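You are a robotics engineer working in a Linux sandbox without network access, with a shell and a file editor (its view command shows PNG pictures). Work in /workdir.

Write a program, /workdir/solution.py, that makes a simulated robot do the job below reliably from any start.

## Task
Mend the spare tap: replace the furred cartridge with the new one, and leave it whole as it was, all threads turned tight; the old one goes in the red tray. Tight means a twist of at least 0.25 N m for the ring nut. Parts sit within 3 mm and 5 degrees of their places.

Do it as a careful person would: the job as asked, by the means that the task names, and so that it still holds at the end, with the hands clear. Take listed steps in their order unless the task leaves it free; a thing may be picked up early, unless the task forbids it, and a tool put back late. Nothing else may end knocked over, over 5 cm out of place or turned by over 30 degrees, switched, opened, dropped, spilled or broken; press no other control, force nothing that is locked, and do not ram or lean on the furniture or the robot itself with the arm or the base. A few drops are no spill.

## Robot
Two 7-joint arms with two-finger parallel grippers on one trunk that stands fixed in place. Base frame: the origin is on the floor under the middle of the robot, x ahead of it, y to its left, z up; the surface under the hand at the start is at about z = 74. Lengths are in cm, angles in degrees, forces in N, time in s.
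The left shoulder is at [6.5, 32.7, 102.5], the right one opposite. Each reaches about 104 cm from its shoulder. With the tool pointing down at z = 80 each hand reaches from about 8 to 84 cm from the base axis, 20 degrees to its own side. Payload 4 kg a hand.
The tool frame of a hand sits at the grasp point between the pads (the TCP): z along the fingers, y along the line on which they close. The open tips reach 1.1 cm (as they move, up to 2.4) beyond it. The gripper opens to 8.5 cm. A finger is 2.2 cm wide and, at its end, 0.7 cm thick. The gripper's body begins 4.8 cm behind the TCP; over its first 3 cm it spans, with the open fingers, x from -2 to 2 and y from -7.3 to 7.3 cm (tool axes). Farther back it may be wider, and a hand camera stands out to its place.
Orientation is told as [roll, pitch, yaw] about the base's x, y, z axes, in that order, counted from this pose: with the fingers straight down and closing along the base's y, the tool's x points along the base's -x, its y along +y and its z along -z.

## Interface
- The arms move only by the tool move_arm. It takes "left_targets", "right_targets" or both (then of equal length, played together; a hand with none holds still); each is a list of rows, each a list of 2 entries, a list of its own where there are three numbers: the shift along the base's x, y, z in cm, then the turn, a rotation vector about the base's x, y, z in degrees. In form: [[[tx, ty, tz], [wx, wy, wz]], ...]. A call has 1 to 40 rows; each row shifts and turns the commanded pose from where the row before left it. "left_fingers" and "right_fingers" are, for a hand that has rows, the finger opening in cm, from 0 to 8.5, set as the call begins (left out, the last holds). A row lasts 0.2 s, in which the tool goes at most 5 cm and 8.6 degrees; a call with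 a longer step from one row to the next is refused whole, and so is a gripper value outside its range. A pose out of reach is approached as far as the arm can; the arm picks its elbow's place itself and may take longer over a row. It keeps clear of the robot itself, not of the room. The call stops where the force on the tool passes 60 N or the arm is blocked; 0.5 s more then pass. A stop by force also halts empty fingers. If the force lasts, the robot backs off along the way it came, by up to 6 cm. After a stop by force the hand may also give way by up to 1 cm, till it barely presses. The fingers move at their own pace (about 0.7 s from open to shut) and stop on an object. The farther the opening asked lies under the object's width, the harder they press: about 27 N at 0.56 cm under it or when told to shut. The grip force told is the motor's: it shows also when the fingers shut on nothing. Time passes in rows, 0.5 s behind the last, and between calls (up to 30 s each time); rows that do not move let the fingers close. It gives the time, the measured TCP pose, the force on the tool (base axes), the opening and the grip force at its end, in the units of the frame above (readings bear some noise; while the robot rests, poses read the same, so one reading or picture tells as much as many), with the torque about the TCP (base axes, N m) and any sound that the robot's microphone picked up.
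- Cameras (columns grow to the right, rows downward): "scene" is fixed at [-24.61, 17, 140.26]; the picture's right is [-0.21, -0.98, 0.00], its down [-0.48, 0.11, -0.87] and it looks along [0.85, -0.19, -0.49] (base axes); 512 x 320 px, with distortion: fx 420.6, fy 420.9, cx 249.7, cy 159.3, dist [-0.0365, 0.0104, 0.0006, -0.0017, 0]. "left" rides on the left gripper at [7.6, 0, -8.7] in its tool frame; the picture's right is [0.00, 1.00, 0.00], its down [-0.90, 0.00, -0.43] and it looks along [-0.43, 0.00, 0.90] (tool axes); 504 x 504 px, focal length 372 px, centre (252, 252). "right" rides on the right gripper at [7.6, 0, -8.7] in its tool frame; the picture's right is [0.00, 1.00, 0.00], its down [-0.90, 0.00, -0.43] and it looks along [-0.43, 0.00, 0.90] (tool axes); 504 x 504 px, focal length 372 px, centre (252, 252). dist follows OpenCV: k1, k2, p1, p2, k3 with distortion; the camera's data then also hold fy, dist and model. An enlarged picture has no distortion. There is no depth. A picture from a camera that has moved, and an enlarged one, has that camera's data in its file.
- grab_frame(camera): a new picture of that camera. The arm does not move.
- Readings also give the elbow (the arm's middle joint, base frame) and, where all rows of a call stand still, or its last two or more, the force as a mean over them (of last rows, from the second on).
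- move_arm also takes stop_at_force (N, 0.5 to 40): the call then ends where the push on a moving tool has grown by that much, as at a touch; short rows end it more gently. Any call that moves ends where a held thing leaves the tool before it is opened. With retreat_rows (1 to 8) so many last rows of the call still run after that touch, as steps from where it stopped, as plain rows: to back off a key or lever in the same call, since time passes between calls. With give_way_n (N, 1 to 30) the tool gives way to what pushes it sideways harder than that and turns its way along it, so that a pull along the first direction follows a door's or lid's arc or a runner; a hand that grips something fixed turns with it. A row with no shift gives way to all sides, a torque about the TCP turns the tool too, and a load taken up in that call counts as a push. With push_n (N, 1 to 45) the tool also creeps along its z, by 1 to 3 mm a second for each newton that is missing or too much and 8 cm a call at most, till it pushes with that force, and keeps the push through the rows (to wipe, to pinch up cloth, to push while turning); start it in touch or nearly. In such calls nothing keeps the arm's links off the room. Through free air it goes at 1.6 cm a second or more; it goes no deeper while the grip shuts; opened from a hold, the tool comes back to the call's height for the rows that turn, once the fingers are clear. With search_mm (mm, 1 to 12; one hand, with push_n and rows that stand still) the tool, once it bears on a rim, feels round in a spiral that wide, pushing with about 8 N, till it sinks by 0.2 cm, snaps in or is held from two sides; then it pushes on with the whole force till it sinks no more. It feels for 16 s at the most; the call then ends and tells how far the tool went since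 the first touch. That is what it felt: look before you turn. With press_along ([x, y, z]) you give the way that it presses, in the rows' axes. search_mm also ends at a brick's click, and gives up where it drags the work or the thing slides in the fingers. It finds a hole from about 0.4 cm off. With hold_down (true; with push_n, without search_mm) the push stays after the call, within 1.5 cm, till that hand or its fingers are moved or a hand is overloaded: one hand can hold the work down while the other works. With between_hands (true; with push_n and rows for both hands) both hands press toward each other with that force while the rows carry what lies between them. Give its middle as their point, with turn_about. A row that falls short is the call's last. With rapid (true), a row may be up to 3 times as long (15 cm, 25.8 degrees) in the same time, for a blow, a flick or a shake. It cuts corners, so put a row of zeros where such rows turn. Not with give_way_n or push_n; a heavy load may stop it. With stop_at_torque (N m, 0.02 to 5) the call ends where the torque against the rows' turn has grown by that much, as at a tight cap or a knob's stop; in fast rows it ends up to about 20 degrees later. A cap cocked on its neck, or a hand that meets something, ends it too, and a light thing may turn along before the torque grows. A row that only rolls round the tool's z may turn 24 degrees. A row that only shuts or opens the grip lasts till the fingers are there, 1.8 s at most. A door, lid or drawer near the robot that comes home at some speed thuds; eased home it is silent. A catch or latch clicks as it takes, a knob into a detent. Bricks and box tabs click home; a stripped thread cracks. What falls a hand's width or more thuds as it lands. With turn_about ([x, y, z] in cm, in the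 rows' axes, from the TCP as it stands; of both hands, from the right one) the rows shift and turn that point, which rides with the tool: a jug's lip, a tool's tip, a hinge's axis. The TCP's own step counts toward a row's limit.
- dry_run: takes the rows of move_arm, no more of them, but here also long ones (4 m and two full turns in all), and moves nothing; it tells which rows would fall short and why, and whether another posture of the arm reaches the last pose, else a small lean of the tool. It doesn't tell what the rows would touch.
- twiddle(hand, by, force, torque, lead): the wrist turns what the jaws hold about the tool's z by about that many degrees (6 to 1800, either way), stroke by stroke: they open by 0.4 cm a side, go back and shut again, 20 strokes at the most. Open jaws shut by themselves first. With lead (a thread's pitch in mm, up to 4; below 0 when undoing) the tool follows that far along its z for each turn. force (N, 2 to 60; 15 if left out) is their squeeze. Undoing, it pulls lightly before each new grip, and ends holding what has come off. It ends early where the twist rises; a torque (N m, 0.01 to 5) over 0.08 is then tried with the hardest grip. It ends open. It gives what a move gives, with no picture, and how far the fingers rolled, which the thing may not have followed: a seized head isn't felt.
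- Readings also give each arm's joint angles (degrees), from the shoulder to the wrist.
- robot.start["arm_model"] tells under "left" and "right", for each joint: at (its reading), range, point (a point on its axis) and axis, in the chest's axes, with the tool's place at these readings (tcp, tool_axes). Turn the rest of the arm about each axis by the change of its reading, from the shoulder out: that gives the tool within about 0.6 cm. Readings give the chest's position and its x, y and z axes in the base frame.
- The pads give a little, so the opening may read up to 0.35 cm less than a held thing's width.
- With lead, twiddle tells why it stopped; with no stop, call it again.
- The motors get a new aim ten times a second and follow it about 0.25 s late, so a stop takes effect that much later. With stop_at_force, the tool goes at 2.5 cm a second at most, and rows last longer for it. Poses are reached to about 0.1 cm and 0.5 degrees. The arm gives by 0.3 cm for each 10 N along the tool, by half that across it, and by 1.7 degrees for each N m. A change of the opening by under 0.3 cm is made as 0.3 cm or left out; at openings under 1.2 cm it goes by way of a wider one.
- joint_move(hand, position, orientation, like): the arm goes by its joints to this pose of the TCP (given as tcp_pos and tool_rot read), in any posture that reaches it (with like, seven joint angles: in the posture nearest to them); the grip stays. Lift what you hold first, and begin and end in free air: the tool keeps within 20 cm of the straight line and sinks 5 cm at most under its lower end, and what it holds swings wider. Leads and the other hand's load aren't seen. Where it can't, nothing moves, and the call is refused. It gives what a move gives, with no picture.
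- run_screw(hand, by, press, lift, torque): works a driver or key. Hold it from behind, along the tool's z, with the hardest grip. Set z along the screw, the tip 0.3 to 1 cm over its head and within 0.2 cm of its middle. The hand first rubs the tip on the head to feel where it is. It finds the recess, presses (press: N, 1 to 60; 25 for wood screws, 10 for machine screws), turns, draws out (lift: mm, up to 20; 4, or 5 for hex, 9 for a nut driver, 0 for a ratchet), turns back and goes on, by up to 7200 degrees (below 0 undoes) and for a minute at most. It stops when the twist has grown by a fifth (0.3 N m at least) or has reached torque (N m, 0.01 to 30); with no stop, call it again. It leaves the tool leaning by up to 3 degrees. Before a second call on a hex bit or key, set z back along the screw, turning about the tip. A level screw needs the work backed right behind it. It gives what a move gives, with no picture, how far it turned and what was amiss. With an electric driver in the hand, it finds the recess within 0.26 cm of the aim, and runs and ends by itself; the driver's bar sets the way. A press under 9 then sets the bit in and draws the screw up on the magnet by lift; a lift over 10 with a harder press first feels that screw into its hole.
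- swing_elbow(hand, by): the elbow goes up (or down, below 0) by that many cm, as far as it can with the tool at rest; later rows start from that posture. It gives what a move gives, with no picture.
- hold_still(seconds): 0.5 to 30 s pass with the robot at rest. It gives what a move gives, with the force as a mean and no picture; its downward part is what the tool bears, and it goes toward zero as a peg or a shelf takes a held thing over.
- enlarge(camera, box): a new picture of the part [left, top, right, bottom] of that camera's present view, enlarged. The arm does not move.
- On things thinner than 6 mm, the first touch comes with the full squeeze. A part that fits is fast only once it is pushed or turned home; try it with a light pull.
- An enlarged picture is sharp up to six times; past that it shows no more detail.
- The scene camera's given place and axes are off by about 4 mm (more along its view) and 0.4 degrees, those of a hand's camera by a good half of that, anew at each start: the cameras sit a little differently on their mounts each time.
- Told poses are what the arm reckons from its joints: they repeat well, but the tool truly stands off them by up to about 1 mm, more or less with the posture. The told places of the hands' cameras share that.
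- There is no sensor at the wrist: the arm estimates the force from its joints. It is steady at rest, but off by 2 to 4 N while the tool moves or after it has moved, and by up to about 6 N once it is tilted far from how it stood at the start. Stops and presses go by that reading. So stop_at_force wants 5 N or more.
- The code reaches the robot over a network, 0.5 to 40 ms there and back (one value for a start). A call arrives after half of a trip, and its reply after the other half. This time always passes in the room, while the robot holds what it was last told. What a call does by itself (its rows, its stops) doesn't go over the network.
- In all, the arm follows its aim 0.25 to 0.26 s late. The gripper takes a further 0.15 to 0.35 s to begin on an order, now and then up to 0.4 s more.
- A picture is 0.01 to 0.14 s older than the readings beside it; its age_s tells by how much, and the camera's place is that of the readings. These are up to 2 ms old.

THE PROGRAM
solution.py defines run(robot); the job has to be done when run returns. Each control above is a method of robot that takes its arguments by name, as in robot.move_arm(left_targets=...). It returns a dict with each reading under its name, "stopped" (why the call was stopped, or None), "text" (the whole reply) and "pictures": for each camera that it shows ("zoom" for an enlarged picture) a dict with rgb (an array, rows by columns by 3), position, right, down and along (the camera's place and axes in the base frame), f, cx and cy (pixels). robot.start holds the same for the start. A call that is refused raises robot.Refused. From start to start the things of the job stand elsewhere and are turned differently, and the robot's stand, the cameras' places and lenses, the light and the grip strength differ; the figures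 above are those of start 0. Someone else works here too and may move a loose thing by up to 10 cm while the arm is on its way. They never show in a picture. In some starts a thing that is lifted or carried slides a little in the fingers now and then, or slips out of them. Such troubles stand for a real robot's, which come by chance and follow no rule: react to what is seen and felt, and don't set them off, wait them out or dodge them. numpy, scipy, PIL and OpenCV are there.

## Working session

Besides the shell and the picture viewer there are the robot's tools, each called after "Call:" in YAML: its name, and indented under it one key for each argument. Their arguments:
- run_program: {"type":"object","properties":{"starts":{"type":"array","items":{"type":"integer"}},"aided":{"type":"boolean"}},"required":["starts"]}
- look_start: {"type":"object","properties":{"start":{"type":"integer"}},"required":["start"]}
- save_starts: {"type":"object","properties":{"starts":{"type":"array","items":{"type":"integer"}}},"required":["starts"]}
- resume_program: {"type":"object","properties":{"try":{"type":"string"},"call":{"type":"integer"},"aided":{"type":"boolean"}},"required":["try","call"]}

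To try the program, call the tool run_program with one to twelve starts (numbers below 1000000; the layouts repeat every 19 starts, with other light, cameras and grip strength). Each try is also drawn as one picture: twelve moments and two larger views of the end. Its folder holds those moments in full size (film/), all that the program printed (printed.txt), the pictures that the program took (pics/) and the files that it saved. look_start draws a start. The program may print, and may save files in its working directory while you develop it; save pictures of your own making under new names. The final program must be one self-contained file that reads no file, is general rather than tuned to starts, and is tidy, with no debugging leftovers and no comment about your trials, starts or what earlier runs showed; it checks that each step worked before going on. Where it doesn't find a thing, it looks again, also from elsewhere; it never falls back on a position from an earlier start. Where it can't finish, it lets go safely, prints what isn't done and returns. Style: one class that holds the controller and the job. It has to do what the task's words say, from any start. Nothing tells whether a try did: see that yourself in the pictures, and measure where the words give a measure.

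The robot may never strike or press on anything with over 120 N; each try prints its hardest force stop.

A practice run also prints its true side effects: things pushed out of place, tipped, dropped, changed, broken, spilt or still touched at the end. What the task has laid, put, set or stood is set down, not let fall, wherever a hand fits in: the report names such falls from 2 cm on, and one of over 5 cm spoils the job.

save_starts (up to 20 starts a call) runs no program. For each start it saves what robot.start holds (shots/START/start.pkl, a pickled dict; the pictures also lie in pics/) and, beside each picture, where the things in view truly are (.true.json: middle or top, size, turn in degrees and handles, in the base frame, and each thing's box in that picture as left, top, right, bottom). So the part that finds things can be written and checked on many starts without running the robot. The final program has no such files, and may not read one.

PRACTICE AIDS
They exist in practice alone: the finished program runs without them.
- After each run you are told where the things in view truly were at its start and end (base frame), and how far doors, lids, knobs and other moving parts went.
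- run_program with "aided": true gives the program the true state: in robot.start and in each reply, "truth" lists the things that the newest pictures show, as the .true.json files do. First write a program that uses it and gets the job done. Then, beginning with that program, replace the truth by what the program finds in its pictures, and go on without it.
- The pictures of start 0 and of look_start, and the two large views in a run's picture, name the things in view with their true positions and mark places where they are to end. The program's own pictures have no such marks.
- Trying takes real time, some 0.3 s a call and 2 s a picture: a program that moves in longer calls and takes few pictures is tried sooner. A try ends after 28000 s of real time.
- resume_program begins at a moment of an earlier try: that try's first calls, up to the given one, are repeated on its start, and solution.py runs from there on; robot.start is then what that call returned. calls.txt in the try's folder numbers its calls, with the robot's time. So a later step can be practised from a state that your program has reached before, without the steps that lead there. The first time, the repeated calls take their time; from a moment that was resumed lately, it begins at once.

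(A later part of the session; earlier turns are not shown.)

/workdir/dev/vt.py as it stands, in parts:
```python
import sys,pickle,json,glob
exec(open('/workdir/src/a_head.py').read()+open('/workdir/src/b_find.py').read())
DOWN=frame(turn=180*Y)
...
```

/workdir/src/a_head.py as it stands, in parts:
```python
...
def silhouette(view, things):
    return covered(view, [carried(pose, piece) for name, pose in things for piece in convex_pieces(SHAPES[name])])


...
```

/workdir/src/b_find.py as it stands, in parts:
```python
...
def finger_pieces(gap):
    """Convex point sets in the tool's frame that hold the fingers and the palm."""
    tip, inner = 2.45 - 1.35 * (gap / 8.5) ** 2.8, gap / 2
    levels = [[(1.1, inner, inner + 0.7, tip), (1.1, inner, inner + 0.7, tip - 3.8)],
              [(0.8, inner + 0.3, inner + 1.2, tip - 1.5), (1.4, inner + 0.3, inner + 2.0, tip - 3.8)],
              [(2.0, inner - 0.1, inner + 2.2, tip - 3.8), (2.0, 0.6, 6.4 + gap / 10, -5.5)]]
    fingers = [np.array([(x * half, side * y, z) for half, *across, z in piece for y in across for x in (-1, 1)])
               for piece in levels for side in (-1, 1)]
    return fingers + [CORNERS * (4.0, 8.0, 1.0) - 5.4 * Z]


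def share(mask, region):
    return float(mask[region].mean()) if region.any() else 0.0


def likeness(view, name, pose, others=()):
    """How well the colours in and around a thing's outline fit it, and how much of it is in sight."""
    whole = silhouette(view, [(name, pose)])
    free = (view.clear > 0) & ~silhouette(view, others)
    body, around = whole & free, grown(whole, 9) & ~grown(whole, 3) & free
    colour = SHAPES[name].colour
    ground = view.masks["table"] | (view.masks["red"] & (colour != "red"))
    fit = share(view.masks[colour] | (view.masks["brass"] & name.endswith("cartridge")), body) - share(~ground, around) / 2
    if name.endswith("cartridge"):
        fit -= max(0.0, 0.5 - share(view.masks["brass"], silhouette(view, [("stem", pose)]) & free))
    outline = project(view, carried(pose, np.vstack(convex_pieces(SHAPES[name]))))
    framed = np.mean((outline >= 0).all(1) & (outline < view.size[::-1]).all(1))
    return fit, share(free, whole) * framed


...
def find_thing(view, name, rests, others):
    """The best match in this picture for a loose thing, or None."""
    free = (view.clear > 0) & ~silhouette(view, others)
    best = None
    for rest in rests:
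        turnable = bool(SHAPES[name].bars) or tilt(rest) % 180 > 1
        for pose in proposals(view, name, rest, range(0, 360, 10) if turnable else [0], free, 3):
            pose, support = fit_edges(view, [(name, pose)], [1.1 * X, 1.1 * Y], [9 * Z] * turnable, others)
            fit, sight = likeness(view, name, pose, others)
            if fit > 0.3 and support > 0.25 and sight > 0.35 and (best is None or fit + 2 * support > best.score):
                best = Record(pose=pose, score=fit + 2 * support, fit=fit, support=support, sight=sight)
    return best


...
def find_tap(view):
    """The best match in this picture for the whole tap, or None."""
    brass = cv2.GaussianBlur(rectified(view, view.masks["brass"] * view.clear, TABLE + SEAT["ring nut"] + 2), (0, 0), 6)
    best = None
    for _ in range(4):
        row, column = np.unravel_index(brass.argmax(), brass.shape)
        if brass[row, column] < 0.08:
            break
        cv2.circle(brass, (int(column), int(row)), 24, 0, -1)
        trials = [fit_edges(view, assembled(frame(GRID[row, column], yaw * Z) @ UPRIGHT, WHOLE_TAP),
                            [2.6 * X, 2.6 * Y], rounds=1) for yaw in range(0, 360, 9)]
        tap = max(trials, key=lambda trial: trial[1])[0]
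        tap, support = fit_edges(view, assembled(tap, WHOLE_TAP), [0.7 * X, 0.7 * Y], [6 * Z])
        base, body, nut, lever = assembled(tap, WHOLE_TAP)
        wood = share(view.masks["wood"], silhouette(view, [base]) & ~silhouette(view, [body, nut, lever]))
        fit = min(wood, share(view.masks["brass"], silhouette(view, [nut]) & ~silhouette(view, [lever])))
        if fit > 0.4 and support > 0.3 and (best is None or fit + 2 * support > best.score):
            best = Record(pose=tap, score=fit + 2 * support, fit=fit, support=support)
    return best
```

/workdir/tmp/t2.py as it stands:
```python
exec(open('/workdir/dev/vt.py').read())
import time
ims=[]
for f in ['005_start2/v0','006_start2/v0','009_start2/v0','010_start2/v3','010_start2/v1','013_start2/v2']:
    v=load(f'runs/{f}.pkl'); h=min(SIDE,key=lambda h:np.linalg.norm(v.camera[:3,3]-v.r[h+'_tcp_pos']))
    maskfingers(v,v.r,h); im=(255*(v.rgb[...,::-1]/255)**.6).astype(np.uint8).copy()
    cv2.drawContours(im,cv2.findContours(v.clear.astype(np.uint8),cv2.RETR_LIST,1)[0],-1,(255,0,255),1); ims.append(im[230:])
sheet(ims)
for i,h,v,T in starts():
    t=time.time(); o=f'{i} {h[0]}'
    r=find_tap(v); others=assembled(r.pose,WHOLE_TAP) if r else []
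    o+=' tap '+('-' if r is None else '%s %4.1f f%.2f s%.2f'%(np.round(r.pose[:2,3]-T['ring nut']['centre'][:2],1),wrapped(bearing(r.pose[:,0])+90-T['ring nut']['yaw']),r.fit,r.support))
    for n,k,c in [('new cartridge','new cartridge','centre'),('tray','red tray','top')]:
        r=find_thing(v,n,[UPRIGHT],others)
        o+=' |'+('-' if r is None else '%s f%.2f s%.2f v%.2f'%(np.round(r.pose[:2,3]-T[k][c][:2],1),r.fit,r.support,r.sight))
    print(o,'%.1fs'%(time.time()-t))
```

View /workdir/tmp/a.png

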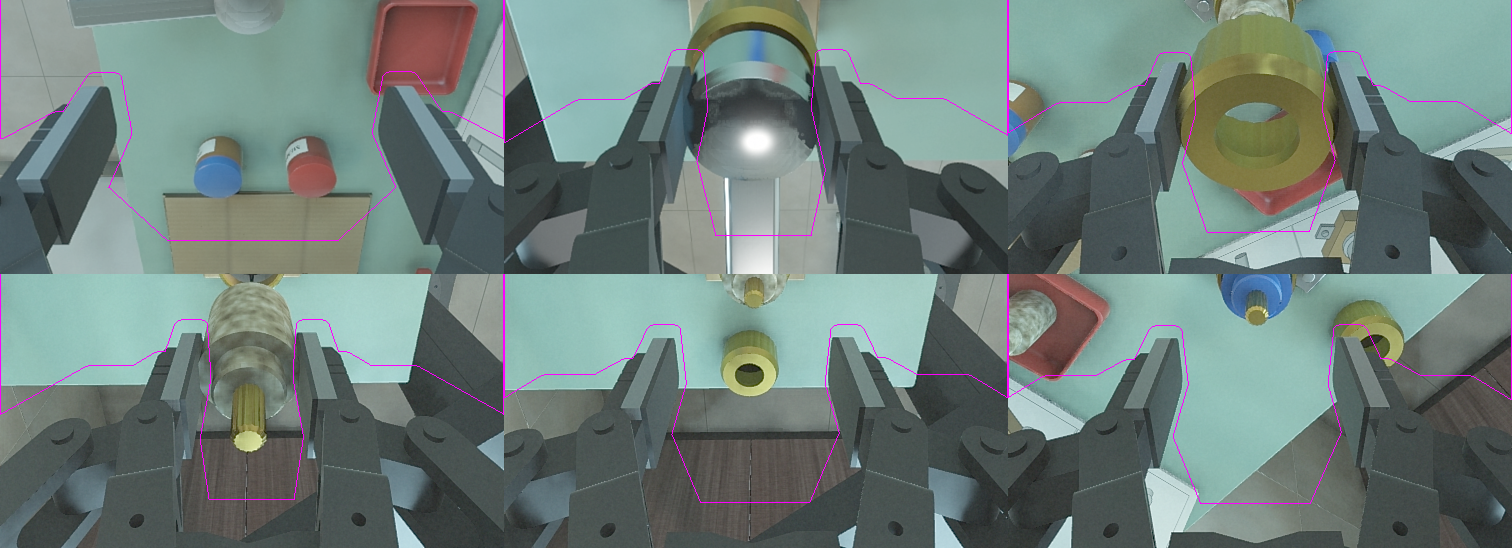

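```bash
cd /workdir; python3 - <<'E'
s=open('src/b_find.py').read()
s=s.replace('''              [(0.8, inner + 0.3, inner + 1.2, tip - 1.5), (1.4, inner + 0.3, inner + 2.0, tip - 3.8)],
              [(2.0, inner - 0.1, inner + 2.2, tip - 3.8), (2.0, 0.6, 6.4 + gap / 10, -5.5)]]''','''              [(0.7, inner + 0.5, inner + 1.2, tip - 1.5), (1.0, inner + 0.5, inner + 1.9, tip - 4.2)],
              [(1.2, inner + 0.2, inner + 2.2, tip - 4.8), (1.7, 1.0, 6.4 + gap / 10, -5.5)]]''')
s=s.replace("CORNERS * (4.0, 8.0, 1.0) - 5.4 * Z","CORNERS * (3.0, 8.0, 1.0) - 5.7 * Z")
i=s.index('    fit = share(view.masks[colour] |'); j=s.index('    outline = project')
s=s[:i]+'''    fit = -0.7 * share(~ground, around)
    if name.endswith("cartridge"):
        stem = silhouette(view, [("stem", pose)]) & free
        body &= ~stem
        fit -= max(0.0, 0.4 - share(view.masks["brass"] | view.masks["wood"], stem)) * (1 if stem.sum() > 150 else 0)
    fit += share(view.masks[colour], body)
'''+s[j:]
s=s.replace("range(0, 360, 9)]","range(0, 360, 12)]").replace("[0.7 * X, 0.7 * Y], [6 * Z]","[0.9 * X, 0.9 * Y], [8 * Z]")
i=s.index('        fit = min(wood'); 
s=s[:i]+'''        ring_seen = share(view.masks["brass"], silhouette(view, [nut]) & ~silhouette(view, [lever]))
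        if wood > 0.35 and ring_seen > 0.25 and support > 0.4:
            return Record(pose=tap, score=support, fit=wood, support=ring_seen)
    return None
'''
s=s.replace('''    best = None
    for _ in range(4):''','''    for _ in range(4):''')
open('src/b_find.py','w').write(s)
E
python3 tmp/t2.py | cut -c1-120
```

```text
0 l tap [0.1 0.2]  0.9 f0.62 s0.64 |[-0.1  0.2] f0.83 s0.59 v1.00 |[ 0.2 -0. ] f0.82 s0.65 v0.62 3.2s
0 r tap [ 0.3 -0.3]  0.2 f0.69 s0.32 |[-0.1 -0.5] f0.78 s0.54 v0.87 |[ 0.4 -0.1] f0.73 s0.58 v0.96 3.5s
1 l tap [-0.1  0.2] -1.6 f0.78 s0.59 |- |[0.1 0.2] f0.79 s0.62 v1.00 2.8s
1 r tap [-0.   0.4]  1.0 f0.80 s0.73 |[-0.6  0.2] f0.80 s0.40 v0.90 |[0.6 0.9] f0.85 s0.61 v0.39 2.7s
2 l tap [ 0.1 -0.1]  0.4 f0.81 s0.58 |[-0.  0.] f0.86 s0.65 v1.00 |[ 0.2 -0.2] f0.84 s0.69 v0.95 3.4s
2 r tap [ 0.1 -0. ] -0.5 f0.75 s0.43 |- |[0.2 0.3] f0.77 s0.66 v0.71 3.9s
3 l tap [-0.1 -0.1]  1.0 f0.82 s0.65 |[-0.1 -0.1] f0.83 s0.68 v1.00 |[-0.2 -0.3] f0.85 s0.68 v0.83 2.9s
3 r tap [-0.2  0.1]  0.3 f0.72 s0.46 |[-0.4  0. ] f0.81 s0.65 v1.00 |[-0.3  0.4] f0.85 s0.66 v0.74 3.8s
4 l tap [ 0.1 -0.2] -0.2 f0.68 s0.56 |[-0.1  0.5] f0.50 s0.37 v0.99 |[0.5 0.1] f0.81 s0.62 v1.00 5.7s
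4 r tap [-0.2 -0.2]  0.9 f0.82 s0.44 |[-0.2 -0.2] f0.86 s0.70 v1.00 |[ 0.  -0.2] f0.84 s0.60 v0.94 3.1s
5 l tap [-0.1 -0. ] -0.7 f0.80 s0.44 |[-0.2  0. ] f0.83 s0.57 v1.00 |[ 0.  -0.2] f0.83 s0.66 v1.00 2.7s
5 r tap [-0.2 -0. ]  0.6 f0.78 s0.54 |[-0.3 -0.1] f0.84 s0.63 v1.00 |[0.1 0. ] f0.84 s0.68 v0.74 4.1s
6 l tap [0.2 0.2]  1.1 f0.85 s0.62 |[0.1 0.2] f0.87 s0.67 v1.00 |[0.4 0.2] f0.78 s0.67 v0.81 2.4s
6 r tap [-0.1 -0.2] -0.3 f0.80 s0.40 |[-0.2 -0.4] f0.75 s0.56 v0.95 |[ 0.2 -0.4] f0.80 s0.61 v1.00 2.8s
7 l tap [ 0.  -0.3]  0.4 f0.81 s0.69 |[ 0.  -0.1] f0.88 s0.65 v1.00 |[-0.1 -0.4] f0.83 s0.67 v0.50 2.6s
7 r tap [0.4 0.3]  1.0 f0.75 s0.33 |[0.4 0.1] f0.66 s0.58 v1.00 |[ 0.5 -0.1] f0.79 s0.56 v1.00 4.7s
8 l tap [0.3 0.3] -1.7 f0.80 s0.57 |[-0.7  2.5] f0.60 s0.34 v0.54 |[0.4 0.1] f0.83 s0.67 v1.00 2.5s
8 r tap - |[ 0.1 -0.1] f0.81 s0.73 v1.00 |[ 0.1 -0.1] f0.84 s0.67 v0.50 2.5s
9 l tap [-0.1  0. ]  1.9 f0.66 s0.51 |[-0.3  0. ] f0.83 s0.58 v1.00 |[0.1 0.1] f0.84 s0.63 v0.99 3.8s
9 r tap [-0.4  0. ]  0.2 f0.73 s0.42 |[-0.6 -0. ] f0.81 s0.60 v1.00 |[-0.3 -0. ] f0.88 s0.66 v0.93 2.7s
10 l tap [0.1 0. ] -0.2 f0.76 s0.59 |[ 0.1 -0. ] f0.86 s0.59 v0.95 |[0.3 0.2] f0.84 s0.71 v1.00 2.3s
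10 r tap [ 0.3 -0.3] -0.2 f0.72 s0.41 |[ 0.3 -0.3] f0.86 s0.56 v1.00 |[ 0.5 -0.3] f0.83 s0.63 v0.88 2.4s
11 l tap [ 0.4 -0.2] -0.6 f0.75 s0.48 |[-0.8  1.4] f0.54 s0.25 v0.52 |[ 0.8 -0.2] f0.83 s0.65 v0.98 2.5s
11 r tap - |[-0.2 -0.2] f0.78 s0.73 v1.00 |[-0.2  0.2] f0.84 s0.62 v0.50 4.7s
12 l tap [-0.1 -0.1]  0.4 f0.88 s0.65 |[-0.4  0.1] f0.87 s0.58 v1.00 |[-0.2 -0.2] f0.83 s0.66 v0.80 3.2s
12 r tap [-0.  -0.2]  0.7 f0.73 s0.54 |[-0.3 -0.4] f0.60 s0.64 v1.00 |[-0.  -0.1] f0.86 s0.61 v0.98 3.2s
13 l tap [0.3 0. ] -0.0 f0.79 s0.59 |[0.1 0.1] f0.81 s0.62 v1.00 |[0.5 0.1] f0.82 s0.59 v1.00 2.9s
13 r tap - |- |[ 0.1 -0.3] f0.80 s0.64 v1.00 1.4s
14 l tap [ 0.2 -0.3]  0.8 f0.70 s0.68 |[ 0.1 -0.2] f0.87 s0.64 v1.00 |[ 0.3 -0.3] f0.80 s0.64 v1.00 2.8s
14 r tap [ 0.2 -0.2]  0.3 f0.73 s0.44 |[ 0.2 -0.1] f0.87 s0.53 v1.00 |[ 0.2 -0. ] f0.86 s0.68 v0.74 2.7s
15 l tap [0. 0.]  0.5 f0.81 s0.52 |[-0.8  2.5] f0.33 s0.26 v0.50 |[ 0.3 -0.1] f0.87 s0.68 v1.00 3.3s
15 r tap - |[0.1 0.2] f0.86 s0.68 v1.00 |[1.5 0.4] f0.80 s0.60 v0.50 4.9s
16 l tap [-0.  -0.1]  0.3 f0.79 s0.42 |[-0.1  0.1] f0.76 s0.46 v1.00 |[0.3 0. ] f0.81 s0.66 v1.00 3.0s
16 r tap [ 0.1 -0.3]  0.9 f0.83 s0.57 |[-0.1 -0.3] f0.87 s0.66 v1.00 |[ 0.2 -0.7] f0.77 s0.59 v1.00 4.2s
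17 l tap [-0.2  0.4]  0.4 f0.77 s0.79 |[0.4 2.4] f0.47 s0.29 v0.64 |[-0.   0.4] f0.77 s0.61 v0.75 2.7s
17 r tap [-0.  -0.5] -0.1 f0.70 s0.43 |[-0.1 -0.4] f0.77 s0.61 v1.00 |[ 0.1 -0.3] f0.78 s0.60 v1.00 2.3s
18 l tap [-0.2 -0.2]  0.3 f0.81 s0.42 |[-0.3 -0.2] f0.85 s0.56 v0.77 |[-0.  -0.4] f0.86 s0.65 v0.98 4.7s
18 r tap - |[-0.3 -0. ] f0.83 s0.61 v1.00 |[-0.4 -0.3] f0.79 s0.56 v0.75 4.0s
```

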